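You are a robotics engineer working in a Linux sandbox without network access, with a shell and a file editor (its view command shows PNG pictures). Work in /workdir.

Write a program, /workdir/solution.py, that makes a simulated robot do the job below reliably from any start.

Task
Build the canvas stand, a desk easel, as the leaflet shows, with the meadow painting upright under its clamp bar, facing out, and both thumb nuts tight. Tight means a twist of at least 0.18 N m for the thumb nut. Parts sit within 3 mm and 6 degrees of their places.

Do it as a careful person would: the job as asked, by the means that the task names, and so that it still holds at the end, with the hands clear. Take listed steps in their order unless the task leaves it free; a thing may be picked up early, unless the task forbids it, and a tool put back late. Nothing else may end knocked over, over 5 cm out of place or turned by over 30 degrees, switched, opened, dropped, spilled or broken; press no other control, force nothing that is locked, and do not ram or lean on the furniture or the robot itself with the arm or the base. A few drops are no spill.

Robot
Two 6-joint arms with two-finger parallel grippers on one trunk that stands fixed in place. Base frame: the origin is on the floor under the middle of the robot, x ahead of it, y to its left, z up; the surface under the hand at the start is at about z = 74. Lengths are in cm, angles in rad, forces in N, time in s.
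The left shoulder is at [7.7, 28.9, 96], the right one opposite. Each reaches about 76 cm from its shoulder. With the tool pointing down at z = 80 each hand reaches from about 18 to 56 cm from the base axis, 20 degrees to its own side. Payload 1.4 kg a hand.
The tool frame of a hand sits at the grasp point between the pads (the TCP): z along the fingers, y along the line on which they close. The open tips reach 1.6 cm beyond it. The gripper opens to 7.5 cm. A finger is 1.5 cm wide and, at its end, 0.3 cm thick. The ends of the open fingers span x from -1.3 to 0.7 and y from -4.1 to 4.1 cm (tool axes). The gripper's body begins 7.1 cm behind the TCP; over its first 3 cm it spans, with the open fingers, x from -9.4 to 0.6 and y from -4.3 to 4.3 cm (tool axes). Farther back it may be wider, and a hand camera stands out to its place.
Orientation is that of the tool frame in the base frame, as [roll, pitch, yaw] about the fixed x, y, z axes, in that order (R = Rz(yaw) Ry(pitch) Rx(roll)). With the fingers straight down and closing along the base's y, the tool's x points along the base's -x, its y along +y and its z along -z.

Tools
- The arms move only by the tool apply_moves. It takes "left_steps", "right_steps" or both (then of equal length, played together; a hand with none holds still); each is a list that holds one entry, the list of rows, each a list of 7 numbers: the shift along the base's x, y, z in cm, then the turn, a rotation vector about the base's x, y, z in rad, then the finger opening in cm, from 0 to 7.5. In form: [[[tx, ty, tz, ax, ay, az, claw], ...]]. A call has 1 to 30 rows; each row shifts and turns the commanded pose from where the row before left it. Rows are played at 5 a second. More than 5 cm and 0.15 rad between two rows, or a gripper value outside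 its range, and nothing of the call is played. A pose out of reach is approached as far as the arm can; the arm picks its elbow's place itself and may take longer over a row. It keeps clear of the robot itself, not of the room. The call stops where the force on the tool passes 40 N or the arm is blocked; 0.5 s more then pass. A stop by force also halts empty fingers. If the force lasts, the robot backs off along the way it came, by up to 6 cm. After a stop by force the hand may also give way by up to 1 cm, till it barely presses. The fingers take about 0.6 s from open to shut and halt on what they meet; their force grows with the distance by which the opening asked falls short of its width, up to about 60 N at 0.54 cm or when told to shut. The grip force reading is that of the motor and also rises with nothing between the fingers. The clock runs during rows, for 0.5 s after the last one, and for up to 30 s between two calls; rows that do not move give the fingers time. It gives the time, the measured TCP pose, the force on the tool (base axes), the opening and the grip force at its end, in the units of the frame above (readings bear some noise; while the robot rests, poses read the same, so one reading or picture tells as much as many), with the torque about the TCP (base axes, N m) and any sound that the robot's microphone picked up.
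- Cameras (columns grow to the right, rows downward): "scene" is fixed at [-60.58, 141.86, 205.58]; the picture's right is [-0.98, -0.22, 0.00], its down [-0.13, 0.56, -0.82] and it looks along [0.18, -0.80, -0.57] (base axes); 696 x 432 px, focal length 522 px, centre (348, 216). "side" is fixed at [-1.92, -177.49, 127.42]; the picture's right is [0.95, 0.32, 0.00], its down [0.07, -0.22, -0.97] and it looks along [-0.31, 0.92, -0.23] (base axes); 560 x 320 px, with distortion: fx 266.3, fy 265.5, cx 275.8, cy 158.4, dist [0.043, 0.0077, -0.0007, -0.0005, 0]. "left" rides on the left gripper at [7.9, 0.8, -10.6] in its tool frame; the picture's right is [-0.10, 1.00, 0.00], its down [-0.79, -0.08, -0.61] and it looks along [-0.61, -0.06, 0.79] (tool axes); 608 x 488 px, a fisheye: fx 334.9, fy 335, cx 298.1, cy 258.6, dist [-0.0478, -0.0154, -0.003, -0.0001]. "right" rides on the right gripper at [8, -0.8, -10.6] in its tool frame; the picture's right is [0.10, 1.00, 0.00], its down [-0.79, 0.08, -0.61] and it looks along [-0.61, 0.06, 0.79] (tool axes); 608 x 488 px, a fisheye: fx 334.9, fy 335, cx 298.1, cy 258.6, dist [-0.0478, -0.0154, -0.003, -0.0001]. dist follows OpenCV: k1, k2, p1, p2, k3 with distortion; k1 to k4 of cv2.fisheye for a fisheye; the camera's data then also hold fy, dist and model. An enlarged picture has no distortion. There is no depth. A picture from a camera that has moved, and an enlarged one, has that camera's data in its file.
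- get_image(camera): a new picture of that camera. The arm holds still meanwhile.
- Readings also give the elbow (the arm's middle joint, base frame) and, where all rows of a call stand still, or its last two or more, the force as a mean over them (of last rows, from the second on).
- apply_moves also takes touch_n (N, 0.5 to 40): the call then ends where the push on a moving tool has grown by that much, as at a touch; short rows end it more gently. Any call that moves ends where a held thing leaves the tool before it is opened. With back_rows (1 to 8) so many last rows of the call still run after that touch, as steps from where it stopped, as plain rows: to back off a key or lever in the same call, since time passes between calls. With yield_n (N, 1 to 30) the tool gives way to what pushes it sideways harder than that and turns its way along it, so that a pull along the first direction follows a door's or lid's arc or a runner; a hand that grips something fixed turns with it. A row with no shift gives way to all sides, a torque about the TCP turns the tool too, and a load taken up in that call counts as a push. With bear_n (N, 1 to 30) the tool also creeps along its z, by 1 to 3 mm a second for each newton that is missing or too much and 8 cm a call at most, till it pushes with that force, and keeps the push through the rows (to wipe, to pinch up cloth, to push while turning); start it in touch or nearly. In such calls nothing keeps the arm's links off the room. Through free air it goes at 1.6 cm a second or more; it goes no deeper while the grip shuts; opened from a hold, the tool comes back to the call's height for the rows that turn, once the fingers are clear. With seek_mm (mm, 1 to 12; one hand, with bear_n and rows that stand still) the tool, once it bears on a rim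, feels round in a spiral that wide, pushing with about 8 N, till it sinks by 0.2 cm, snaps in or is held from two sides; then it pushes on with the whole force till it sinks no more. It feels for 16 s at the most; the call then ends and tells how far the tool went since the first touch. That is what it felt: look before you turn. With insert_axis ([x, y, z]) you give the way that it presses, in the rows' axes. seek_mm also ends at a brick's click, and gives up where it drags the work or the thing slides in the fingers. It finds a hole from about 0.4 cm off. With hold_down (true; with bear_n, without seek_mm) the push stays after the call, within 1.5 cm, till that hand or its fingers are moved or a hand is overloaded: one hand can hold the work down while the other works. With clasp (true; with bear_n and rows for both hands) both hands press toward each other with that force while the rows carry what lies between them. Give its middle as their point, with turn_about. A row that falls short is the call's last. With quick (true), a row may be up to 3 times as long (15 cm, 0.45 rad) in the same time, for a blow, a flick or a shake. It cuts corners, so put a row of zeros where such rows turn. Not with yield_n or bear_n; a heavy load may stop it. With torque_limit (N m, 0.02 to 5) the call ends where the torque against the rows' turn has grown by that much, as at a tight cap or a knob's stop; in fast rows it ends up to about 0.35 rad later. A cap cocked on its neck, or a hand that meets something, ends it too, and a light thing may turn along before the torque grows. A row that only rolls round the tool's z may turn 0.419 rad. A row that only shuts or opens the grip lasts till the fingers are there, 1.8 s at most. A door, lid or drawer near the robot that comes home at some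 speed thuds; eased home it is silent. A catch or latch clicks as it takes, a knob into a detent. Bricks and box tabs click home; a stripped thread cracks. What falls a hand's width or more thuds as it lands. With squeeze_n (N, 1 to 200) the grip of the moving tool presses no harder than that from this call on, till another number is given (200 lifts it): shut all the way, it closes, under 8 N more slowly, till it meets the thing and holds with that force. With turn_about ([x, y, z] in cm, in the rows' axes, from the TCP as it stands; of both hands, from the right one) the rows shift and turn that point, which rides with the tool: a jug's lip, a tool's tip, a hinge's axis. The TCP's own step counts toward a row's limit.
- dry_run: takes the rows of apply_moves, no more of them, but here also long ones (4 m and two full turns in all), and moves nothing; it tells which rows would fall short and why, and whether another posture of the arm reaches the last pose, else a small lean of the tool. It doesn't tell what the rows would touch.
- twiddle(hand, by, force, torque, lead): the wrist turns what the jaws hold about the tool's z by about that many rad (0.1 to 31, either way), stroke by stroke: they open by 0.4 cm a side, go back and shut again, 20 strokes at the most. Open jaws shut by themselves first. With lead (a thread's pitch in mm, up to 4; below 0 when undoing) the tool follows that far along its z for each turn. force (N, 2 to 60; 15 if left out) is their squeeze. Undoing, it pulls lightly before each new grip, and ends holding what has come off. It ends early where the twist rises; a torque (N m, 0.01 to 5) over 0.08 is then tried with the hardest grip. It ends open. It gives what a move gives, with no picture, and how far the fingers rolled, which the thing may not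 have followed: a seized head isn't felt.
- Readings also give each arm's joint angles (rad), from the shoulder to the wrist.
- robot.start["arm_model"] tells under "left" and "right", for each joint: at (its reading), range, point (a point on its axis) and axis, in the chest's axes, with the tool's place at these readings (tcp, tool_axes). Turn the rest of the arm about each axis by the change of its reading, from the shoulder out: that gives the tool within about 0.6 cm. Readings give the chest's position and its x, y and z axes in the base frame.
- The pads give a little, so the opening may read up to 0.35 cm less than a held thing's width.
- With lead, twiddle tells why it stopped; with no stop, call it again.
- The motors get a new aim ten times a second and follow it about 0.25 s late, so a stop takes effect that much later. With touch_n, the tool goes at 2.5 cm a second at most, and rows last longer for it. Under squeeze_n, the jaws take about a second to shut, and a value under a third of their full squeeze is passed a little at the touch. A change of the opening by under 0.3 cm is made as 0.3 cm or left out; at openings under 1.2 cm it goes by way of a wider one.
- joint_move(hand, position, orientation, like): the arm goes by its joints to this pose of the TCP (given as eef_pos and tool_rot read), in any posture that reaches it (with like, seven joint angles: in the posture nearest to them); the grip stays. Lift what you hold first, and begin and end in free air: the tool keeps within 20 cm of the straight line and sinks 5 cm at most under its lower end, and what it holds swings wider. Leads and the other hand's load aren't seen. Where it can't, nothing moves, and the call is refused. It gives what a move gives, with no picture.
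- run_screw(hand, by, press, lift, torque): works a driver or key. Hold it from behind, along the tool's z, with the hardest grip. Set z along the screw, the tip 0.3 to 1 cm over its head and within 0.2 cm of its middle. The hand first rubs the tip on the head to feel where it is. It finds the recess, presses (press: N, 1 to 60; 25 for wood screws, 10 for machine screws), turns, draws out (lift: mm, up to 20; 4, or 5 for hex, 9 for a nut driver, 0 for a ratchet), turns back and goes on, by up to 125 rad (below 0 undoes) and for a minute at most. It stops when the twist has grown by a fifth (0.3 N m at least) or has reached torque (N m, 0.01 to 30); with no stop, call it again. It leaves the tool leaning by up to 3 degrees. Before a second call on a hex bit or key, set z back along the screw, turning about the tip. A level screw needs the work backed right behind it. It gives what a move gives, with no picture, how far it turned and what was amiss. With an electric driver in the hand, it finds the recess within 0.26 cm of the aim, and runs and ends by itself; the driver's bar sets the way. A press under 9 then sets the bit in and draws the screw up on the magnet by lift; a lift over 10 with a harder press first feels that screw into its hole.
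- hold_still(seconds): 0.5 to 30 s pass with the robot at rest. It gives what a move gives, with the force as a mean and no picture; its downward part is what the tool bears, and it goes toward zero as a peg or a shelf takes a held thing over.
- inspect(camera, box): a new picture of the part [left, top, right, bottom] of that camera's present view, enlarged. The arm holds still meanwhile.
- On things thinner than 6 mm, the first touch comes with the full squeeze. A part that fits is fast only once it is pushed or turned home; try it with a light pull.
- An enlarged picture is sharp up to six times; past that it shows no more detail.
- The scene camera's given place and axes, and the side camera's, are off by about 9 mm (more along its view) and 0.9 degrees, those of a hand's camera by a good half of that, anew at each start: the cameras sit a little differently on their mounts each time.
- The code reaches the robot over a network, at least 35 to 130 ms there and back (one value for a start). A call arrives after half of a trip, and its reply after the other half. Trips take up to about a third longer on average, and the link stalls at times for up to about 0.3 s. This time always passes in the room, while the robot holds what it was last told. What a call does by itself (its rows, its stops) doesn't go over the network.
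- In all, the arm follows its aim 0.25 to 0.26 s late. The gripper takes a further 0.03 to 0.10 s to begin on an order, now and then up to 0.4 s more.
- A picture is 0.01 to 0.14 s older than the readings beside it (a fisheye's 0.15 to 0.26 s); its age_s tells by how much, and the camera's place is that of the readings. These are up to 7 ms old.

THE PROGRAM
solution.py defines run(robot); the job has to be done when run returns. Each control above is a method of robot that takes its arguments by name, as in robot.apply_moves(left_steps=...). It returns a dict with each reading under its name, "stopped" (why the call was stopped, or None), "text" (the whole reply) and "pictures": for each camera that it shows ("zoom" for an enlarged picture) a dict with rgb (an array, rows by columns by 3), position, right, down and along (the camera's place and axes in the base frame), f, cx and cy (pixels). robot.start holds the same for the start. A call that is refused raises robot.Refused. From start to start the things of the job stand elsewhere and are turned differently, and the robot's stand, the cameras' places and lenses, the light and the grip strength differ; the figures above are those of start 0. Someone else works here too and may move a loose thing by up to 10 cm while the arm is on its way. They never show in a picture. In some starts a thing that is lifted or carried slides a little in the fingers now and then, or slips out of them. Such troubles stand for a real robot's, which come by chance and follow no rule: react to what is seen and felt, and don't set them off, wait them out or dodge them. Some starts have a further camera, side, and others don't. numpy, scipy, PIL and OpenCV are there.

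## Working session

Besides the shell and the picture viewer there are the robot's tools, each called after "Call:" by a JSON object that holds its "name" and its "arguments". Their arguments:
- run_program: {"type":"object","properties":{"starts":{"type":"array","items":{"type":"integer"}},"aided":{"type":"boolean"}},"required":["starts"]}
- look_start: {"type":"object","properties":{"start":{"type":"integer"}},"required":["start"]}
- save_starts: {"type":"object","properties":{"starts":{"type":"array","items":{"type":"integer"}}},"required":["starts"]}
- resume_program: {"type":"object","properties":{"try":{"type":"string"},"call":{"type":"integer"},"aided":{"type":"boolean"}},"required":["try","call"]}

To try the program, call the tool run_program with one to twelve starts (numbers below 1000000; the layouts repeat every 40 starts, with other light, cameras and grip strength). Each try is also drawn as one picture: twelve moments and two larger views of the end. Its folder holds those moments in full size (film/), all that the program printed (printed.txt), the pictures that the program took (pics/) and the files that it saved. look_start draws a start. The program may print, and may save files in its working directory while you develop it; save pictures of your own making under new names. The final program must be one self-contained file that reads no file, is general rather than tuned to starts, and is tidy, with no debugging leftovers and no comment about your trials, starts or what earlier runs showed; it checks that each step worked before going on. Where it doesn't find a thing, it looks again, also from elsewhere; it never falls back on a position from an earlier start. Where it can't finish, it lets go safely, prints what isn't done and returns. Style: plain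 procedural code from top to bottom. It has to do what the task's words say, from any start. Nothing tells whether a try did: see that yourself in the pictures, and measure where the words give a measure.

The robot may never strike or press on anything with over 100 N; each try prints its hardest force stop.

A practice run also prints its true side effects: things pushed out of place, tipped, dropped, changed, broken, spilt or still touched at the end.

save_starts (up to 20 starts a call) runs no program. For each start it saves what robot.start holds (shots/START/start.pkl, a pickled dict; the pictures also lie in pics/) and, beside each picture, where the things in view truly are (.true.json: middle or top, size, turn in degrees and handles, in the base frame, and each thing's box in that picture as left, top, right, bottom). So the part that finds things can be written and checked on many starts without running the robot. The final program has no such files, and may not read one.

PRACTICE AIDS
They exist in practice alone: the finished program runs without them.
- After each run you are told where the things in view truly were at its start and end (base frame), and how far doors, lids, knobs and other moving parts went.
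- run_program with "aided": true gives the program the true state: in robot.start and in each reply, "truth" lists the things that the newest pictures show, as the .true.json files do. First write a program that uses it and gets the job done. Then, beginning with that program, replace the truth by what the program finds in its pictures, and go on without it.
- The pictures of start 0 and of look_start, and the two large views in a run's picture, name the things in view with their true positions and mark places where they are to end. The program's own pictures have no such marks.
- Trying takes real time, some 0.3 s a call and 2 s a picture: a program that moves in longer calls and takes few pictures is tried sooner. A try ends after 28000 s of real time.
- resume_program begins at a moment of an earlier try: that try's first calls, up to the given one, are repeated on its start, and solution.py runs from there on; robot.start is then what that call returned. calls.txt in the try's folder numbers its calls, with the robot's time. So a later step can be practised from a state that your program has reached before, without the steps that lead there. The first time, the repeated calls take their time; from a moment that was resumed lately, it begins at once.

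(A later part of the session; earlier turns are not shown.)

```bash
cd /workdir; cat src/2_shapes.py src/3_arms.py src/4_estimate.py
```

```text
# ------------------------------------------------------------------------------------ the things

# Colours as (brightness, red over green, green over blue) in logarithms, relative to the table.
COLOURS = {
    "table": ((-0.15, 0.02, 0.03), (0.35, 0.06, 0.08)),
    "wood": ((0.10, 0.22, 0.41), (0.42, 0.065, 0.11)),
    "walnut": ((-0.62, 0.42, 0.33), (0.42, 0.10, 0.14)),
    "green": ((-0.35, -0.22, 0.25), (0.45, 0.08, 0.10)),
    "brass": ((-0.20, 0.26, 0.92), (0.55, 0.10, 0.21)),
    "meadow": ((-0.30, -0.17, 0.76), (0.45, 0.12, 0.23)),
    "sky": ((0.00, -0.20, -0.15), (0.40, 0.09, 0.09)),
    "paper": ((0.60, 0.04, 0.08), (0.25, 0.06, 0.08)),
    "dark": ((-1.30, 0.00, 0.00), (0.35, 0.10, 0.12)),
}
CLASSES = list(COLOURS) + ["pale", None]
ZERO = np.zeros(3)
X, Y, Z = np.eye(3)


def line(a, b, out, face, other=ZERO, radius=0.0, colour=None, gap=0.9):
    """Samples along an edge: centre, tangent, outward, the two face normals, radius, colour."""
    a, b = np.array(a, float), np.array(b, float)
    count = int(np.clip(length(b - a) / gap + 1, 2, 16))
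    rim = min(0.25, 0.25 * length(b - a)) * unit(b - a)
    return [np.r_[p, unit(b - a), out, face, other, radius, CLASSES.index(colour)]
            for p in np.linspace(a + rim, b - rim, count)]


def circle(centre, radius, face, outward, colour, round_off=0.0, count=20):
    """Samples round the outer (outward 1) or the inner (outward -1) rim of a flat face."""
    rows = []
    for a in np.arange(count) * 2 * PI / count:
        ray = np.array([np.cos(a), np.sin(a), 0])
        wall = ray if outward > 0 and not round_off else ZERO
        rows.append(np.r_[centre + radius * ray, np.cross(Z, ray), outward * ray, face, wall, round_off,
                          CLASSES.index(colour)])
    return rows


def moved(rows, T):
    rows = np.array(rows)
    vectors = rotated(T, rows[:, 3:15].reshape(-1, 3)).reshape(-1, 12)
    return list(np.hstack([placed(T, rows[:, :3]), vectors, rows[:, 15:]]))


def box(T, size, colour, bevel=0.03):
    half, rows = np.array(size) / 2, []
    for k, a, b in zip(*grid(range(3), (-1, 1), (-1, 1))):
        along, face, other = np.eye(3)[k], a * np.eye(3)[k - 1], b * np.eye(3)[k - 2]
        mid = (face + other) * (half - bevel)
        rows += line(mid - along * half, mid + along * half, unit(face + other), face, other, bevel, colour)
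    return SimpleNamespace(pose=T, half=half, corner=0.0, rows=moved(rows, T))


def drum(low, high, radius, colour):
    rows = circle(high * Z, radius, Z, 1, colour) + circle(low * Z, radius, -Z, 1, colour)
    if radius < 0.5:
        rows = []
    for face, other in ((X, Y), (Y, -X), (-X, -Y), (-Y, X)):
        rows += line(low * Z, high * Z, unit(face + other), face, other, radius, colour, 0.5)
    half = np.array([radius, radius, (high - low) / 2])
    return SimpleNamespace(pose=at(z=(low + high) / 2), half=half, corner=radius, rows=rows)


def square_hole(T, wide, deep, colour, face=Z):
    rows = []
    for out, along in ((X, Y), (-X, Y), (Y, X), (-Y, X)):
        half = np.array([wide, deep, 0]) / 2
        rows += line((-out - along) * half, (-out + along) * half, out, face, colour=colour, gap=0.5)
    return moved(rows, T)


def depth_to(poses, half, corner, points):
    """Signed distance of points (..., n, 3) from each of k solids, as (..., k, n)."""
    local = np.abs(placed(inv(poses), points[..., None, :, :])) - half[:, None]
    a, b = local[..., 0] + corner[:, None], local[..., 1] + corner[:, None]
    flat = np.hypot(np.maximum(a, 0), np.maximum(b, 0)) + np.minimum(np.maximum(a, b), 0) - corner[:, None]
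    tall = local[..., 2]
    return np.hypot(np.maximum(flat, 0), np.maximum(tall, 0)) + np.minimum(np.maximum(flat, tall), 0)


def shape(solids, marks=(), lies=(EYE,), twins=(EYE,), flip=None):
    """A rigid thing.  lies: the ways it can rest on the table, the usual one first;
    twins: the turns that leave it unchanged; flip: a turn that leaves it looking much the same."""
    form = SimpleNamespace(poses=np.array([s.pose for s in solids]), half=np.array([s.half for s in solids]),
                           corner=np.array([s.corner for s in solids]), twins=np.array(twins), flip=flip)
    rows = np.array([row for s in solids for row in s.rows])
    tips = rows[:, :3] + rows[:, 15:16] * unit(rows[:, 9:12] + rows[:, 12:15])
    form.skin = tips
    for k in (9, 12):
        beyond = tips + 0.2 * rows[:, k:k + 3] - 0.1 * rows[:, 21 - k:24 - k]
        keep = depth_to(form.poses, form.half, form.corner, beyond).min(0) > 0
        rows, tips = rows[keep], tips[keep]
    rows = np.vstack([rows, *marks])
    form.centre, form.tangent, form.out, form.face, form.other = rows[:, :15].reshape(-1, 5, 3).swapaxes(0, 1)
    form.radius, form.colour = rows[:, 15], rows[:, 16].astype(int)
    form.middle = (form.skin.min(0) + form.skin.max(0)) / 2
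    form.reach = length(form.skin - form.middle).max()
    form.round = len(twins) > 2
    form.lies = [on_table(form, way) for way in lies]
    return form


def on_table(form, way):
    """The pose of a thing that is turned this way and touches the table with its middle over the origin."""
    middle = rotated(way, form.middle)
    return at(-middle[0], -middle[1], TABLE_Z - rotated(way, form.skin)[:, 2].min()) @ way


def bar(size, offset, hole, colour, extra=(), **traits):
    """A cross bar; its origin is on the underside, midway between the two holes."""
    marks = []
    for x, (z, face) in ((x, top) for x in (-6, 6) for top in ((size[2], Z), (0, -Z))):
        if len(hole) == 2:
            marks += square_hole(at(x, 0, z), *hole, colour, face)
        else:
            marks += circle(np.array([x, 0, z]), hole[0] / 2, face, -1, colour, count=10)
    return shape([box(at(0, offset, size[2] / 2), size, colour), *extra], marks, **traits)


LEAN = np.radians(10)
RISE = at(0, 2.7, 6.2) @ turn(0, -LEAN)  # midway between the socket mouths, z along the uprights
RING = at(7.5, -5.68, 2.0)
REST_FLOOR = 0.8  # the painting stands this high in its rest
HALF_TURN = turn(2, PI)
ROLLS = turn(0, np.array([0, PI, PI / 2, -PI / 2]))
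SPINS = turn(2, np.arange(24) * PI / 12)
LEAFLET_SHEET = at(0, -9.5, 0.2) @ turn(0, -PI / 6)


def finger_outline():
    """The edges of the open fingers that the hand's own camera sees against the table."""
    outer = ((0.54, 0.37, 1.35), (0.56, 0.62, -0.1), (0.58, 0.78, -1.15), (0.6, 1.33, -2.55), (0.63, 2.26, -4.85))
    inner = ((-1.17, 0.07, 1.1), (-1.5, 0.02, 0.45), (-2.85, 0.08, -1.2), (-4.2, 0.18, -2.6))
    rows = []
    for side in (-1, 1):
        for corners, out in ((outer, side * Y), (inner, -side * Y)):
            corners = (np.array(corners) + 3.75 * Y) * (1, side, 1)
            for a, b in zip(corners, corners[1:]):
                rows += line(a, b, out, X, colour="dark", gap=0.3)
        rows += line((0.52, 3.8 * side, 1.5), (0.52, 4.05 * side, 1.5), Z, X, colour="dark")
    return rows


def all_shapes():
    sockets = [box(RISE @ at(x, 0, -2.3), (3.6, 2.7, 4.6), "wood", 0.08) for x in (-6, 6)]
    mouths = square_hole(RISE @ at(-6), 2.08, 1.28, "wood") + square_hole(RISE @ at(6), 2.08, 1.28, "wood")
    ring = [row for way in (1, -1) for row in circle(RING[:3, 3] + 0.3 * Z, 2.25, Z, way, "brass", 0.25)]
    # A long outward vector marks a soft border: it is judged by its colours and not fitted as an edge.
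    scenery = (line((-8, -0.8, 7.3), (8, -0.8, 7.3), 5 * Z, -Y, colour="meadow", gap=1.5)
               + line((-8, -0.8, 13), (3, -0.8, 13), 4 * Z, -Y, colour="sky", gap=1.5)
               + line((-9, -0.8, 1), (-9, -0.8, 6), -1.5 * X, -Y, colour="meadow", gap=0.6)
               + line((9, -0.8, 1), (9, -0.8, 6), 1.5 * X, -Y, colour="meadow", gap=0.6))
    return {
        "base": shape([box(at(z=1), (22, 17, 2), "wood", 0.15), *sockets], mouths + ring, flip=HALF_TURN),
        "upright": shape([box(at(z=6), (2, 1.2, 12), "wood", 0.08), box(at(z=16.35), (1.4, 1.2, 8.7), "wood", 0.08),
                          drum(20.7, 23.1, 0.3, None)], lies=[turn(0, -PI / 2), turn(1, PI / 2)],
                         twins=(EYE, HALF_TURN), flip=at(z=20.7) @ turn(0, PI)),
        "ledge": bar((20, 5.2, 1.4), -1.3, (2.08, 1.28), "walnut", lies=ROLLS, flip=at(y=-2.6) @ HALF_TURN,
                     extra=[box(at(0, -3.58, 1.75), (20, 0.64, 0.7), "walnut", 0.1)]),
        "back rail": bar((15.6, 2.7, 1.8), 0, (1.48, 1.28), "wood", lies=ROLLS[[0, 2]],
                         twins=(EYE, HALF_TURN)),
        "clamp bar": bar((15.6, 5.1, 1.4), -1.2, (1.48, 1.28), "green", lies=ROLLS, flip=at(y=-2.4) @ HALF_TURN,
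                         extra=[box(at(0, y, -0.3), (15.6, 0.45, 0.6), "green") for y in (1.12, -3.52)]),
        "head rail": bar((15.6, 2.4, 1.2), 0, (0.8,), "walnut", lies=ROLLS[[0, 2]], twins=(EYE, HALF_TURN)),
        "nut": shape([drum(0.4, 1.4, 1.3, "brass"), drum(0, 0.4, 0.8, "brass")],
                     circle(1.4 * Z, 0.33, Z, -1, None, count=8) + circle(ZERO, 0.33, -Z, -1, None, count=8),
                     lies=ROLLS[:3], twins=SPINS),
        "cup": shape([drum(0, 4.2, 1.85, "pale")], circle(4.2 * Z, 1.52, Z, -1, "pale"), lies=ROLLS[:3], twins=SPINS),
        "painting": shape([box(at(z=6.5), (18, 1.6, 13), None, 0.05)], scenery, lies=ROLLS[[0, 3, 2]]),
        "rest": shape([box(at(z=0.4), (12, 6, 0.8), "wood", 0.12)]
                      + [box(at(0, y, 1.8), (11, 1.0, 2), "wood", 0.12) for y in (-1.4, 1.4)]),
        "fingers": shape([box(at(-4.4, 0, -8.1), (10, 10, 2), None)], finger_outline()),
        "leaflet": shape([box(LEAFLET_SHEET @ at(0, 0.2, 15.05), (42, 0.4, 30.1), "paper")]),
    }


SHAPES = all_shapes()
KINDS = {"leaflet": "leaflet", "base": "base", "painting": "painting", "rest": "rest", "ledge": "ledge",
         "clamp bar": "clamp bar", "upright 1": "upright", "upright 2": "upright", "back rail": "back rail",
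         "head rail": "head rail", "cup": "cup", "nut 1": "nut", "nut 2": "nut"}
UPRIGHTS = ("upright 1", "upright 2")
BARS = ("ledge", "back rail", "clamp bar", "head rail")
NUTS = ("nut 1", "nut 2")

SOCKET_DEPTH = 3.6
SHOULDER, NECK, STUD = np.array([12, 20.7, 23.1]) - SOCKET_DEPTH  # the steps of an upright, over its socket
PAINTING_TOP = 14.4
THREAD = 0.7  # a nut slides down its stud to this height before the thread takes it
PIVOT = at(z=-SOCKET_DEPTH / 2)
LEANING = RISE @ PIVOT @ turn(0, -0.033) @ inv(PIVOT)  # the uprights sink back as far as their sockets allow
# Where each part ends up on the base, and the heights over that place at which it meets a closer fit.
SEATS = {
    "upright 1": (RISE @ at(-6, 0, -SOCKET_DEPTH), [SOCKET_DEPTH]),
    "upright 2": (RISE @ at(6, 0, -SOCKET_DEPTH), [SOCKET_DEPTH]),
    "ledge": (RISE, [STUD, NECK, SHOULDER]),
    "back rail": (LEANING @ at(z=SHOULDER), [STUD - SHOULDER, NECK - SHOULDER]),
    "painting": (RISE @ at(0, -2.15, 1.4), [0.7]),
    "clamp bar": (LEANING @ at(z=PAINTING_TOP), [STUD - PAINTING_TOP, NECK - PAINTING_TOP]),
    "head rail": (LEANING @ at(z=NECK), [STUD - NECK]),
    "nut 1": (LEANING @ at(-6, 0, NECK + 1.2), [STUD - NECK - 1.2]),
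    "nut 2": (LEANING @ at(6, 0, NECK + 1.2), [STUD - NECK - 1.2]),
    "cup": (RING @ at(z=0.15), [0.45]),
}


# ------------------------------------------------------------------------------------ the arms

JOINT_AXES = (2, 1, 1, 1, 2, 0)
LINKS = (EYE, at(2, 0, 0), at(0, 0, 26.4) @ turn(1, -PI / 2), at(24.5, 0, 6), at(7.4, 0, 0), EYE)
FLANGE = at(16.63, 0, -4.4) @ turn(1, PI / 2)
UPPER_ARM, FOREARM, ELBOW_BEND = 26.4, np.hypot(24.5, 6), np.arctan2(6, 24.5)
JOINT_LOW = np.array([-2.0, -1.536, 0.035, -1.536, -1.536, -2.059])
JOINT_HIGH = np.array([2.0, 2.059, 3.054, 1.536, 1.536, 2.059])


def arm_frames(root, joints):
    """The frames of the six joints and of the tool."""
    frames, T = [], root
    for k, axis in enumerate(JOINT_AXES):
        T = T @ LINKS[k] @ turn(axis, joints[..., k])
        frames.append(T)
    return frames + [T @ FLANGE]


def arm_joints(root, T):
    """Joint angles for tool poses, and how far the wrist stays short of a stretched arm."""
    T = inv(root) @ T @ inv(FLANGE)
    wrist = T[..., :3, 3]
    yaw = np.arctan2(wrist[..., 1], wrist[..., 0])
    A = turn(2, -yaw) @ T
    pitch = np.arctan2(-A[..., 2, 0], A[..., 0, 0])
    out = A[..., 0, 3] - 2 - 7.4 * np.cos(pitch)
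    up = wrist[..., 2] + 7.4 * np.sin(pitch)
    span = np.hypot(out, up)
    bend = np.arccos(np.clip((span ** 2 - UPPER_ARM ** 2 - FOREARM ** 2) / (2 * UPPER_ARM * FOREARM), -1, 1))
    shoulder = np.arctan2(out, up) - np.arctan2(FOREARM * np.sin(bend), UPPER_ARM + FOREARM * np.cos(bend))
    elbow = bend + ELBOW_BEND
    joints = [yaw, shoulder, elbow, pitch - shoulder - elbow + PI / 2,
              np.arcsin(np.clip(A[..., 1, 0], -1, 1)), np.arctan2(-A[..., 1, 2], A[..., 1, 1])]
    return np.stack(joints, -1), UPPER_ARM + FOREARM - span


def read_joints(reply, hand):
    q, s = reply[hand + "_joint angles"], -SIDE[hand]
    return np.array([s * q[0], q[1], q[3], q[4], s * (PI / 2 - q[5]), s * q[6]])


def hand_balls():
    """Balls (centre, radius, finger side) that fill the gripper, in the tool's axes."""
    balls = []
    for z, radius in ((1.42, 0.17), (0.6, 0.24), (-0.3, 0.33), (-1.3, 0.45), (-2.5, 0.63), (-3.7, 0.85), (-5.0, 1.1), (-6.6, 1.25)):
        back = max(-1.1 + 1.13 * (z - 1.42), -9.9)
        for x, side in zip(*grid(np.linspace(back + radius, 0.6 - radius, 3 + (z < 0) + (z < -3)), (-1, 1))):
            balls.append((x, side * radius, z, radius, side))
        balls += [(back + 0.5, side * (2 * radius - 0.4), z, 0.4, side) for side in (-1, 1) if radius > 0.6]
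    balls += [(x, y, -8.2, 1.3, 0) for x, y in zip(*grid(np.linspace(-8.2, -0.6, 4), np.linspace(-4, 4, 4)))]
    balls += [(-0.3, y, -7.1, 0.8, 0) for y in np.linspace(-3, 3, 6)] + [(-4.4, 0, z, 3.2, 0) for z in (-11.5, -15)]
    balls += [(x, 0, -12, 0.7, 0) for x in (0, 1.5, 3, 4.5, 6)] + [(8.4, 0, -11.3, 1.9, 0)]
    return np.array(balls)


HAND_BALLS = hand_balls()
PAD = np.array([-0.35, 0, 0.9])  # the middle of the pads' tips
ARM_BALLS = ((1, 0, 0, 4.5), (1, 0, 7, 3.8), (1, 0, 14, 4.0), (1, 0, 18, 4.0), (1, 0, 22, 4.2), (2, 0, 0, 5.0),
             (2, 4, 1, 4.3), (2, 4, 6, 3.8), (2, 9, 4, 4.5), (2, 14, 5, 4.0), (2, 19, 6, 3.5), (3, 0, 0, 4.0),
             (3, 4, 4, 3.5), (4, 0, 0, 3.3), (4, 0, 4.5, 3.3), (4, 0, 8, 3.3))  # joint, x, z, radius
BALL_RADII = np.r_[HAND_BALLS[:, 3], [ball[3] for ball in ARM_BALLS]]


def gripper_points(opening):
    return HAND_BALLS[:, :3] + np.multiply.outer(np.asarray(opening) / 2, HAND_BALLS[:, 4:] * Y)


def true_frames(hand, joints):
    """The frames of an arm at true joint angles, with the errors of its root and its flange."""
    frames = arm_frames(true_root(hand), joints)
    return frames[:-1] + [frames[-1] @ nudge(S.x[ARM_SLOT[hand]][12:18])]


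def ball_centres(hand, joints, opening):
    """Where the balls of a whole arm are at these true joint angles."""
    frames = true_frames(hand, joints)
    links = [placed(frames[k], np.array([[x, 0, z]], float)) for k, x, z, _ in ARM_BALLS]
    return np.concatenate([placed(frames[-1], gripper_points(opening))] + links, -2)


# ------------------------------------------------------------------------------------ what is where
# One Kalman filter holds the errors of both arms and the poses of all things.  An arm has six rows of
# six: joint offsets, errors of its root and its flange, sag under weight, camera mount, passing drift.

ARM_SLOT = {"left": slice(0, 36), "right": slice(36, 72)}
SLOT = {name: slice(72 + 6 * k, 78 + 6 * k) for k, name in enumerate(KINDS)}
STATE = 72 + 6 * len(KINDS)
DRIFT = np.array([0.0015, 0.0015, 0.002, 0.003, 0.003, 0.003])
SAG = np.array([0, 0.5, 0.7, 9, 6, 0]) * 1e-4
ARM_SPREAD = np.r_[[0.04] * 6, [0.015] * 3, [0.4] * 3, [0.01] * 3, [0.15] * 3,
                   0, 1e-4, 1.5e-4, 5e-4, 5e-4, 8e-4, [0.008] * 3, 0.3, 0.35, 0.6, DRIFT]


def spread(angles, shifts, axes=EYE):
    """Covariance of a pose from its spreads about and along the given axes."""
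    A = np.kron(np.eye(2), axes[:3, :3])
    return A @ np.diag(np.r_[np.broadcast_to(angles, 3), np.broadcast_to(shifts, 3)] ** 2) @ A.T


def shifted(covariance, T):
    """A covariance given in the axes of T, in the axes that T is given in."""
    return adjoint(T) @ covariance @ adjoint(T).T


def table_spread(T, angle, shift):
    """Covariance, in its own axes, of a thing that lies on the table."""
    return spread((0.002, 0.002, angle), (shift, shift, 0.02), inv(T))


def note_joints(hand, joints):
    """Take a new joint reading; the drift fades as the arm moves."""
    arm = S.arm[hand]
    change = np.abs(joints - arm.joints).max()
    keep = np.exp(-change / 0.15) * (0.85 if change > 0 else 1)
    drift = np.arange(STATE)[ARM_SLOT[hand]][30:]
    S.x[drift] *= keep
    S.P[drift] *= keep
    S.P[:, drift] *= keep
    S.P[drift, drift] += (1 - keep ** 2) * DRIFT ** 2
    frames = arm_frames(arm.root, joints)
    masses = ((2, frames[2][:3, 3]), (3, frames[3][:3, 3]), (6, (frames[6] @ at(-3, 0, -12))[:3, 3]))
    arm.joints = joints
    arm.lever = np.array([sum(np.cross(place - frames[k][:3, 3], -Z) @ frames[k][:3, axis]
                              for link, place in masses if link > k) for k, axis in enumerate(JOINT_AXES)])


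def true_root(hand):
    return S.arm[hand].root @ nudge(S.x[ARM_SLOT[hand]][6:12])


def true_joints(hand, x=None):
    offsets, _, _, sag, _, drift = (S.x if x is None else x)[ARM_SLOT[hand]].reshape(6, 6)
    return S.arm[hand].joints + offsets + (SAG + sag) * S.arm[hand].lever + drift


def chain(name, x):
    """World pose of a hand or thing in state x, and how it shifts and turns with that state."""
    if name == "table":
        return EYE, np.zeros((6, STATE))
    if name in HANDS:
        errors = x[ARM_SLOT[name]].reshape(6, 6)
        root = S.arm[name].root @ nudge(errors[1])
        frames = arm_frames(root, true_joints(name, x))
        T = frames[-1] @ nudge(errors[2])
        axes = np.stack([adjoint(F)[:, axis] for F, axis in zip(frames, JOINT_AXES)], 1)
        J = np.zeros((6, STATE))
        J[:, ARM_SLOT[name]] = np.hstack([axes, adjoint(root), adjoint(T), axes * S.arm[name].lever,
                                          np.zeros((6, 6)), axes])
        return T, J
    thing = S.things[name]
    T, J = chain(thing.parent, x)
    T = T @ thing.pose @ nudge(x[SLOT[name]])
    J[:, SLOT[name]] += adjoint(T)
    return T, J


def camera_chain(hand, x):
    T, J = chain(hand, x)
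    mount = np.arange(STATE)[ARM_SLOT[hand]][24:30]
    T = T @ S.arm[hand].mount @ nudge(x[mount])
    J[:, mount] += adjoint(T)
    return T, J


def where(name):
    return chain(name, S.x)[0]


def form_of(name):
    return SHAPES[KINDS.get(name, "fingers")]


def middle_of(name):
    return placed(where(name), form_of(name).middle[None])[0]


def put(name, parent, T, covariance):
    """Start the belief about a thing anew: it is at world pose T and moves with its parent."""
    S.things[name] = SimpleNamespace(parent=parent, pose=inv(where(parent)) @ T, firm=False, trust=2)
    slot = SLOT[name]
    S.x[slot] = S.P[slot] = S.P[:, slot] = 0
    S.P[slot, slot] = covariance


def loosen(name, covariance):
    S.P[SLOT[name], SLOT[name]] += covariance
    S.things[name].firm = False


def retwin(name, twin):
    """Describe a symmetric thing by another of its equal poses."""
    S.things[name].pose = S.things[name].pose @ twin
    A, slot = adjoint(inv(twin)), SLOT[name]
    S.P[slot] = A @ S.P[slot]
    S.P[:, slot] = S.P[:, slot] @ A.T


def forget(name):
    """Count a thing as lost.  One that lay on the table is still kept clear of there, until it is found again."""
    S.last_seen[name] = SimpleNamespace(pose=where(name), parent=S.things[name].parent)
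    del S.things[name]


def commit(x, P):
    S.x, S.P = x.copy(), (P + P.T) / 2
    for name, thing in S.things.items():
        thing.pose = thing.pose @ nudge(S.x[SLOT[name]])
        S.x[SLOT[name]] = 0


def children(parent):
    return [name for name, thing in S.things.items() if thing.parent == parent]
```

```bash
cd /workdir; cat src/5_vision.py
```

```text
# ------------------------------------------------------------------------------------ pictures

GOOD = 0.45  # a thing counts as seen when this share of its outline is found
OPPONENTS = np.array([[0.2, 0.3, 0.1], [1.0, -1.0, 0.0], [0.4, 0.4, -0.8]], np.float32)


def project(lens, points):
    x, y, z = np.moveaxis(points, -1, 0)
    if lens.get("model") == "fisheye":
        off = np.hypot(x, y) + 1e-9
        angle = np.minimum(np.arctan2(off, z), 1.45)
        gain = angle * np.polyval([*lens["dist"][::-1], 1], angle * angle) / off
    else:
        gain = 1 / np.maximum(z, 1e-3)
    return np.stack([lens["f"] * gain * x + lens["cx"], lens.get("fy", lens["f"]) * gain * y + lens["cy"]], -1) - 0.5


def rays(lens, pixels):
    """Directions, in the camera's axes, of the pixels of a fisheye picture."""
    flat = (pixels + 0.5 - (lens["cx"], lens["cy"])) / lens["f"]
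    angle = length(flat)
    for _ in range(8):
        angle = np.minimum(length(flat) / np.polyval([*lens["dist"][::-1], 1], angle * angle), 1.45)
    return np.concatenate([np.sin(angle)[..., None] * unit(flat), np.cos(angle)[..., None]], -1)


def sample(image, pixels):
    u, v = np.moveaxis(pixels.astype(np.float32), -1, 0)
    return cv2.remap(image, u, v, cv2.INTER_LINEAR, borderMode=cv2.BORDER_REPLICATE)


def cell(pic, pixels):
    """Row and column of the pixels, held inside the picture."""
    rows, columns = pic.cover.shape
    return (np.clip(pixels[..., 1] + 0.5, 0, rows - 1).astype(int),
            np.clip(pixels[..., 0] + 0.5, 0, columns - 1).astype(int))


def robot_cover(lens, camera):
    """For each pixel the distance from which on the robot or the picture's border hides things."""
    rows, columns = lens["rgb"].shape[:2]
    cover = np.full((rows, columns), 1e3, np.float32)
    centres = np.vstack([ball_centres(h, true_joints(h), S.arm[h].opening) for h in HANDS])
    centres, radii = placed(inv(camera), centres), np.tile(BALL_RADII, 2) + 0.3
    spots = project(lens, centres)
    sizes = length(project(lens, centres + radii[:, None] * unit(np.cross(centres, Z + 0.01 * X))) - spots)
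    for k in np.argsort(-length(centres)):
        if centres[k, 2] > radii[k] and np.abs(spots[k]).max() < 5000:
            cv2.circle(cover, tuple(spots[k].astype(int)), int(min(sizes[k], 3000)),
                       float(length(centres[k]) - radii[k] / 2), -1)
    cv2.rectangle(cover, (0, 0), (columns - 1, rows - 1), 0, 6)
    if lens.get("model") == "fisheye":
        v, u = np.ogrid[:rows, :columns]
        cover[np.hypot(u - lens["cx"], v - lens["cy"]) > 0.95 * lens["f"]] = 0
    return cover


def table_grey(lens, camera, tones):
    """The commonest colour where the middle of the table must be."""
    x, y = grid(np.arange(38, 62, 0.5), np.arange(-45, 45, 0.5))
    pixels = project(lens, placed(inv(camera), np.stack([x, y, TABLE_Z + 0 * x], -1)))
    pixels = pixels[(np.abs(pixels - (304, 160)) < (270, 150)).all(1)]
    found = sample(tones, pixels[None])[0]
    found = found[found[:, 0] > np.percentile(found[:, 0], 25)][::3]
    alike = length(found[:, None, 1:] - found[None, :, 1:]) < 0.07
    plain = np.exp(-(found[:, 2] / 0.6) ** 2)
    return np.median(found[alike[np.argmax(alike.sum(1) * plain)]], 0)


def prepare(hand, lens):
    """A picture with all that the searches and fits need of it."""
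    arm, camera = S.arm[hand], camera_chain(hand, S.x)[0]
    whole = lens.get("model") == "fisheye"
    zoom = 1.0 if whole else float(np.clip(lens["f"] / 335, 1, 2.5))
    rgb = lens["rgb"].astype(np.float32)
    logs = np.log(cv2.GaussianBlur(rgb, (0, 0), 1.0 * zoom) + 6)
    tones = np.dstack([logs[..., 1], logs[..., 0] - logs[..., 1], logs[..., 1] - logs[..., 2]])
    if arm.grey is None:
        arm.grey = table_grey(lens, camera, tones)
    tones -= arm.grey
    odds = np.stack([np.exp(-0.5 * (((tones - np.float32(mean)) / np.float32(width)) ** 2).sum(-1))
                     for mean, width in COLOURS.values()])
    odds /= odds.sum(0) + 0.004
    ridge = tones[..., 0] - cv2.GaussianBlur(tones[..., 0], (0, 0), 5 * zoom)
    pale = np.clip(ridge / 0.12, 0, 1) * (odds[0] + odds[CLASSES.index("paper")])
    balance = np.exp([-arm.grey[1], 0, arm.grey[2]]).astype(np.float32)
    return SimpleNamespace(hand=hand, lens=lens, whole=whole, zoom=zoom, cover=robot_cover(lens, camera), grain=None,
                           odds=np.concatenate([odds, pale[None], np.full_like(pale, 0.5)[None]]),
                           image=(cv2.GaussianBlur(rgb, (0, 0), 0.6 * zoom) * balance) @ OPPONENTS.T)


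def outline(form, T, pick):
    """For poses T in the camera's axes: which edge samples show, whether on the silhouette, and their
    places and outward directions in the thing's axes."""
    view = unit(inv(T)[:, None, :3, 3] - form.centre[pick])
    first, second = dot(view, form.face[pick]) > 0, dot(view, form.other[pick]) > 0
    pose, k = np.nonzero((first != second) | (first & (form.radius[pick] < 0.2) & (len(T) == 1)))
    rim, view, k = (first != second)[pose, k], view[pose, k], pick[k]
    across = unit(np.cross(form.tangent[k], view))
    across *= np.sign(dot(across, form.out[k]) + 1e-9)[:, None]
    points = form.centre[k] + form.radius[k, None] * np.where(rim[:, None], across, form.out[k])
    return pose, k, rim, points, across


def contrast(pic, form, T, stride=1):
    """How well each pose lays the thing's silhouette on a patch of its colour, and the samples in view."""
    pose, k, rim, points, across = outline(form, T, np.nonzero(form.colour < len(CLASSES) - 1)[0][::stride])
    pose, k, points, across = pose[rim], k[rim], points[rim], across[rim] * length(form.out[k[rim]])[:, None]
    R = T[pose, :3, :3]
    points, across = (R @ points[..., None])[..., 0] + T[pose, :3, 3], (R @ across[..., None])[..., 0]
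    inner, outer = cell(pic, project(pic.lens, points - 0.22 * across)), cell(pic, project(pic.lens, points + 0.45 * across))
    shown = (np.minimum(pic.cover[inner], pic.cover[outer]) > length(points)) & (points[:, 2] > 0)
    colour = form.colour[k]
    value = pic.odds[(colour, *inner)] * (1 - pic.odds[(colour, *outer)]) * (0.6 + 0.4 * pic.odds[(0, *outer)])
    count = np.bincount(pose, shown, len(T))
    return np.bincount(pose, value * shown, len(T)) / (count + 0.3 * (np.bincount(pose, None, len(T)) - count) + 1), count


def sharpness(pic, form, T):
    """How well each pose lays the thing's silhouette along edges of the picture, whatever their colours."""
    if pic.grain is None:
        across, down = (cv2.Sobel(pic.image, -1, *order) / (pic.image[..., :1] + 15) for order in ((1, 0), (0, 1)))
        grain = np.dstack([dot(across, across), 2 * dot(across, down), dot(down, down)])
        pic.grain = cv2.GaussianBlur(grain / (grain[..., :1] + grain[..., 2:] + 0.05 / pic.zoom ** 2), (0, 0), 1.5 * pic.zoom)
    pose, _, rim, points, across = outline(form, T, np.nonzero(length(form.out) < 1.1)[0])
    pose, points, across = pose[rim], placed(T[pose[rim]], points[rim, None])[:, 0], rotated(T[pose[rim]], across[rim, None])[:, 0]
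    pixels = project(pic.lens, points)
    (u, v), spots = unit(project(pic.lens, points + 0.01 * across) - pixels).T, cell(pic, pixels)
    value = dot(pic.grain[spots], np.stack([u * u, u * v, v * v], -1)) * (pic.cover[spots] > length(points))
    return np.bincount(pose, value, len(T)) / (np.bincount(pose, None, len(T)) + 1)


def scenery(x):
    """All solids of the known things, in the world."""
    names = list(S.things)
    return (np.concatenate([chain(n, x)[0] @ form_of(n).poses for n in names]),
            np.concatenate([form_of(n).half - 0.3 * form_of(n).corner[:, None] * (1, 1, 0) for n in names]))


def hidden(solids, eye, points):
    """Which points lie behind a solid, seen from the eye."""
    poses, half = inv(solids[0]), np.maximum(solids[1][:, None] - 0.06, 0.01)
    start = placed(poses, eye[None])
    way = placed(poses, points) - start + 1e-9
    near, far = (-half - start) / way, (half - start) / way
    enter, leave = np.minimum(near, far).max(-1), np.maximum(near, far).min(-1)
    return ((enter < leave) & (enter < 1) & (leave > 0)).any(0)


def find_edges(pic, name, x, span, solids):
    """Look across each visible edge sample for the edge in the picture, up to span pixels off."""
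    form, T, camera = form_of(name), chain(name, x)[0], camera_chain(pic.hand, x)[0]
    pick = np.nonzero((length(form.out) < 1.1) & ((name in KINDS) | (form.colour < len(CLASSES) - 1)))[0]
    _, k, rim, points, across = outline(form, (inv(camera) @ T)[None], pick)
    seen = placed(inv(camera) @ T, points)
    pixels = project(pic.lens, seen)
    shown = (seen[:, 2] > 1) & (length(seen) > 7.5)
    if name in KINDS:
        shown &= pic.cover[cell(pic, pixels)] > length(seen)
        shown[shown] = ~hidden(solids, camera[:3, 3], placed(T, (points + 0.05 * across)[shown]))
    if (shown & rim).sum() < 6:
        return None
    share = shown[rim].mean()
    k, rim, points, across, seen, pixels = (a[shown] for a in (k, rim, points, across, seen, pixels))
    along = unit(project(pic.lens, seen + 0.01 * rotated(inv(camera) @ T, form.tangent[k])) - pixels)
    normal = along[:, ::-1] * (1, -1)
    normal *= np.sign(dot(normal, project(pic.lens, seen + 0.01 * rotated(inv(camera) @ T, across)) - pixels))[:, None]
    offsets = np.arange(-span - 1, span + 1.1, 0.5)
    track = pixels[:, None] + pic.zoom * offsets[:, None] * normal[:, None]
    profile = sum(sample(pic.image, track + pic.zoom * aside * along[:, None]) for aside in (-1.5, 0, 1.5)) / 3
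    slope = length(profile[:, 2:] - profile[:, :-2]) / (profile[..., :1].mean(1) + 15)
    colour, reach = form.colour[k, None], 2 * pic.zoom * normal[:, None]
    agree = pic.odds[(colour, *cell(pic, track - reach))] * (1 - 0.7 * pic.odds[(colour, *cell(pic, track + reach))])
    agree = np.where(rim[:, None], agree, 0.3)[:, 2:-2]
    peak = (slope[:, 1:-1] >= slope[:, 2:]) & (slope[:, 1:-1] > slope[:, :-2])
    score = peak * np.sqrt(slope[:, 1:-1]) * (0.25 + agree) * np.exp(-(offsets[2:-2] / span) ** 2)
    best, each = score.argmax(1), np.arange(len(k))
    before, top, after = (slope[each, best + d] for d in range(3))
    offset = offsets[best + 2] + 0.25 * (before - after) / np.minimum(before - 2 * top + after, -1e-9)
    weight = peak[each, best] * np.clip((top - 0.02) / 0.05, 0, 1) * np.where(rim, 1, 0.4)
    return SimpleNamespace(k=k, rim=rim, points=points, normal=normal, weight=weight, agree=agree[each, best],
                           target=pixels + pic.zoom * offset[:, None] * normal, offset=offset, shown=share)


def relative_chain(pic, name, x):
    """A thing's pose in the camera's axes, and its step in its own axes for a change of the state."""
    T, J = chain(name, x)
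    camera, K = camera_chain(pic.hand, x)
    return inv(camera) @ T, adjoint(inv(T)) @ (J - K)


def edge_information(pic, name, T, edges, softness):
    """Normal equations of one thing's edge misfits for a step of that thing, blunted by what no picture can tell.
    The leaflet's border is faint against a wall, so it is given little say."""
    pixels = project(pic.lens, placed(T, edges.points))
    slopes = np.stack([dot(project(pic.lens, placed(T, edges.points + 1e-3 * e)) - pixels, edges.normal) / 1e-3
                       for e in np.eye(3)], 1)
    A, misfit = np.hstack([np.cross(edges.points, slopes), slopes]), dot(edges.target - pixels, edges.normal)
    noise = np.hypot(0.7 * pic.zoom, 0.04 * length(slopes))
    weight = edges.weight / noise ** 2 / (1 + (misfit / (softness * noise)) ** 2) ** 2
    info, pull = A.T @ (A * weight[:, None]), A.T @ (weight * misfit)
    floor = spread(0.04, 1.0) if name == "leaflet" else spread(0.002, 0.02)
    blunt = np.linalg.inv(np.eye(6) + info @ shifted(floor, at(*form_of(name).middle)))
    return blunt @ info, blunt @ pull


def fit(pic, names, x, spans=(7, 5, 3, 2, 2)):
    """Adjust the state so that the things' edges lie on the picture's.  Returns the state, its
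    covariance, and for each thing in view the share of its silhouette that was found."""
    P, found = S.P, {}
    for span in spans:
        solids = scenery(x) if S.things else None
        found = {name: find_edges(pic, name, x, span, solids) for name in names}
        found = {name: edges for name, edges in found.items() if edges is not None}
        for softness in (0.8 * span, 0.4 * span + 0.7) if found else ():
            H, info, pull = [], np.zeros((6 * len(found),) * 2), []
            for k, (name, edges) in enumerate(found.items()):
                T, J = relative_chain(pic, name, x)
                info[6 * k:6 * k + 6, 6 * k:6 * k + 6], b = edge_information(pic, name, T, edges, softness)
                H.append(J)
                pull.append(b)
            H = np.vstack(H)
            gain = S.P @ H.T @ np.linalg.inv(np.eye(len(H)) + info @ H @ S.P @ H.T)
            step = S.x - x + gain @ (np.concatenate(pull) + info @ H @ (x - S.x))
            x = x + step / max(1, np.abs((H @ step).reshape(-1, 6) / (0.1, 0.1, 0.1, 2, 2, 2)).max())
            P = S.P - gain @ info @ H @ S.P
    return x, P, {name: support(edges) for name, edges in found.items()}


def support(edges):
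    good = (np.abs(edges.offset) < 1.3) * edges.weight * np.clip(edges.agree / 0.15, 0, 1)
    return good[edges.rim].sum() / (edges.rim.sum() + 2)


def explore(pic, names, P, x):
    """Random search, within the covariance P, for the state that best lays the things on their colours."""
    values, axes = np.linalg.eigh(P)
    root = (axes * np.sqrt(np.maximum(values, 0))).T
    chains = [(form_of(name), *relative_chain(pic, name, x)) for name in names]
    elite = np.zeros((1, STATE))
    for scale in (1.3, 0.6, 0.3, 0.15, 0.07):
        trials = elite[S.random.integers(len(elite), size=700)] + scale * S.random.normal(size=(700, STATE)) @ root
        trials = np.vstack([elite, trials])
        score = 0
        for form, T, J in chains:
            poses = nudge(trials @ (adjoint(T) @ J).T) @ T if len(names) > 1 else T @ nudge(trials @ J.T)
            score = score + contrast(pic, form, poses, 3 if len(names) > 1 else 1)[0] * np.sqrt(form.reach)
        if len(names) == 1 and S.things[names[0]].parent in HANDS:
            score = score + 2 * sharpness(pic, form, poses) * np.sqrt(form.reach)
        elite = trials[np.argsort(-score)[:int(2 + 10 * scale)]]
    return x + elite[0]


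def doubt(pic, name, P):
    """By how many pixels the thing may be off in the picture."""
    T, J = relative_chain(pic, name, S.x)
    form = form_of(name)
    points = form.skin[::7]
    G = np.concatenate([-skew(points), np.tile(np.eye(3), (len(points), 1, 1))], -1) @ J
    return 335 * np.mean(np.sqrt(dot(G @ P, G).sum(-1)) / length(placed(T, points)))


def shown_share(pic, name):
    """The share of a thing's outline that should show in the picture."""
    edges = find_edges(pic, name, S.x, 2, scenery(S.x))
    return 0 if edges is None else edges.shown


def track(pic, names):
    """Fit some things together and take over what those with enough support tell."""
    start = S.x
    x, P, shares = fit(pic, names, start)
    if names and sum(shares.values()) < 0.85 * len(names) and np.median([doubt(pic, name, S.P) for name in names]) > 4.5:
        guess = explore(pic, names, S.P, S.x)
        other = fit(pic, names, guess)
        if sum(other[2].values()) > sum(shares.values()) + 0.03 * len(names):
            start, (x, P, shares) = guess, other
    good = [name for name in shares if shares[name] > GOOD]
    if good and len(good) < len(shares):
        x, P, _ = fit(pic, good, start)
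    if good:
        commit(x, P)
    for name in good:
        S.things[name].firm = True
    return shares


def slack(name):
    """Covariance of what may have happened to a thing unseen."""
    if S.things[name].parent in HANDS:
        return shifted(spread((0.01, 0.15, 0.01), (0.5, 0.03, 0.5)), inv(S.things[name].pose) @ at(*PAD))
    return table_spread(where(name), 0.12, 1.0)


def pooled(shares, sizes):
    """The support of several things taken as one."""
    return sum(shares.get(name, 0) * size for name, size in sizes.items()) / sum(sizes.values())


def regain(pic, name, sizes):
    """Look for a thing, with what it carries, in a wider range round its place; only a clear find is kept."""
    before, laden = deepcopy((S.x, S.P, S.things)), bool(children(name))
    loosen(name, slack(name) * min(1 + laden * (2 - S.things[name].trust), 5) ** 2)
    shares = track(pic, list(sizes))
    if pooled(shares, sizes) > (0.55 if len(sizes) > 2 else 0.65):
        return shares
    S.x, S.P, S.things = before
    return {}


def absorb(pic):
    """Bring the belief in line with a picture.  Returns the support of each thing that should show."""
    due = {name: find_edges(pic, name, S.x, 2, scenery(S.x)) for name in S.things}
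    groups = {name: {part: due[part].rim.sum() for part in [name] + children(name) if due[part]}
              for name in S.things if S.things[name].parent != "base"}
    shares = track(pic, [part for name, group in groups.items() if S.things[name].firm for part in group])
    for name, group in groups.items():
        if group and not S.things[name].firm:
            shares.update(track(pic, list(group)))
        if name in shares and (S.things[name].parent != OTHER[pic.hand] or (pic.whole and form_of(name).reach > 4)):
            if pooled(shares, group) < GOOD and (due[name].shown > 0.35 or sum(group.values()) > 120):
                shares.update(regain(pic, name, group))
            shares[name] = max(shares.get(name, 0), pooled(shares, group))
    return shares


def claimed(pic, names):
    """Mask of the pixels that these things fill."""
    mask, camera = np.zeros(pic.cover.shape, np.uint8), inv(camera_chain(pic.hand, S.x)[0])
    for name in names:
        form = form_of(name)
        for T, half in zip(camera @ where(name) @ form.poses, form.half):
            cuts = [np.linspace(-h, h, int(h / 4) + 2) for h in half + 0.1]
            for a, b, c in zip(*grid(*(range(len(cut) - 1) for cut in cuts))):
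                corners = placed(T, np.stack(grid(cuts[0][a:a + 2], cuts[1][b:b + 2], cuts[2][c:c + 2]), -1))
                if corners[:, 2].min() > 1:
                    cv2.fillConvexPoly(mask, cv2.convexHull(project(pic.lens, corners).astype(np.int32)), 1)
    return mask > 0


def over_table(name, poses):
    """Whether a thing can lie in these poses, going by the map of the table; its edges are easily taken for parts."""
    margin = table_margin(placed(poses, form_of(name).middle[None])[..., 0, :])
    return margin > (-15 if name == "leaflet" else -2 if name in S.handled or name == "rest" else 1)


def likeliest(pic, name, lie):
    """Score and pose on the table that best suit a thing which may lie, that way up, anywhere in the picture."""
    form, camera = form_of(name), camera_chain(pic.hand, S.x)[0]
    colour = np.bincount(form.colour[form.colour < len(CLASSES) - 1]).argmax()
    taken = claimed(pic, set(S.things) - {name, *children(name)})
    pixels = np.argwhere((pic.odds[colour] > 0.5) & (pic.cover > 100) & ~taken)[:, ::-1]
    if len(pixels) < 10:
        return 0, None
    count = min(30000, 40 * len(pixels))
    sight = rotated(camera, rays(pic.lens, pixels[S.random.integers(len(pixels), size=count)].astype(float)))
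    yaw = S.random.uniform(-PI, PI, count)
    poses = turn(2, yaw / 5 - PI / 2 if name == "leaflet" else yaw) @ lie
    anchors = (form.centre - 0.25 * form.out)[form.colour == colour]
    anchors = anchors[S.random.integers(len(anchors), size=(2, count))]
    anchors = anchors[0] + (anchors[1] - anchors[0]) * S.random.uniform(0, name not in ("cup", "painting"), (count, 1))
    anchors = placed(poses, anchors[:, None])[:, 0]
    spots = camera[:3, 3] + sight * ((anchors[:, 2] - camera[2, 3]) / np.minimum(sight[:, 2], -1e-3))[:, None] - anchors
    poses = (at(spots[:, 0], spots[:, 1]) @ poses)
    poses = poses[over_table(name, poses)]
    for keep, stride, jitter in ((150, 3, 0), (40, 2, 0.08), (20, 2, 0.04), (10, 1, 0.02), (1, 1, 0.01)):
        if not len(poses):
            return 0, None
        if jitter:
            poses = np.repeat(poses, 1500 // len(poses), 0)
            dx, dy, yaw = jitter * S.random.normal(size=(3, len(poses))) * (np.arange(len(poses)) % 10 > 0)
            middles = at(*placed(poses, form.middle[None])[:, 0].T)
            poses = middles @ at(dx * (2 + form.reach), dy * (2 + form.reach)) @ turn(2, yaw) @ inv(middles) @ poses
        score = contrast(pic, form, inv(camera) @ poses, stride)[0]
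        score *= ~taken[cell(pic, project(pic.lens, placed(inv(camera) @ poses, form.middle[None])[:, 0]))]
        order = np.argsort(-score)[:keep]
        poses, score = poses[order], score[order]
    return score[0], poses[0]


def evidence(pic, name, x):
    """By how much a thing's edges that are found in the picture, inner ones too, outweigh those that are not."""
    edges = find_edges(pic, name, x, 2, scenery(x))
    return np.sum(np.exp(-(edges.offset / 0.9) ** 2) * edges.weight / np.where(edges.rim, 1, 0.4) - 0.4) if edges else -np.inf


def settle(pic, name, guesses):
    """Fit a thing on the table from rough poses, and from their look-alike turns; keep the best if it is good."""
    form, before, fits = form_of(name), (S.x.copy(), S.P.copy(), dict(S.things)), []
    for guess in guesses + [T @ form.flip for T in guesses if form.flip is not None]:
        put(name, "table", guess, table_spread(guess, 0.5, 10))
        x, P, shares = fit(pic, [name], S.x, (9, 7, 5, 3, 3, 2, 2))
        in_view = shown_share(pic, name) > (0.7 if form.reach < 4 else 0.3 * (name in SEATS))
        if shares.get(name, 0) > 0.55 and in_view and over_table(name, chain(name, x)[0]):
            fits.append((evidence(pic, name, x) if len(guesses) > 1 else shares[name], x, P, S.things[name]))
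    S.x, S.P, S.things = before
    if fits:
        _, x, P, S.things[name] = max(fits, key=lambda found: found[0])
        S.things[name].firm, S.things[name].trust = True, 0
        commit(x, P)
    return bool(fits)


def discover(pic, name):
    """Search the whole picture for a thing on the table; one that has been handled may lie any way up."""
    lies = form_of(name).lies if name in S.handled else [at(z=REST_FLOOR * (name == "painting")) @ form_of(name).lies[0]]
    found = settle(pic, name, [T for score, T in (likeliest(pic, name, lie) for lie in lies) if score > 0.25])
    if found and name in S.handled:
        S.tumbled.add(name)
    return found
```

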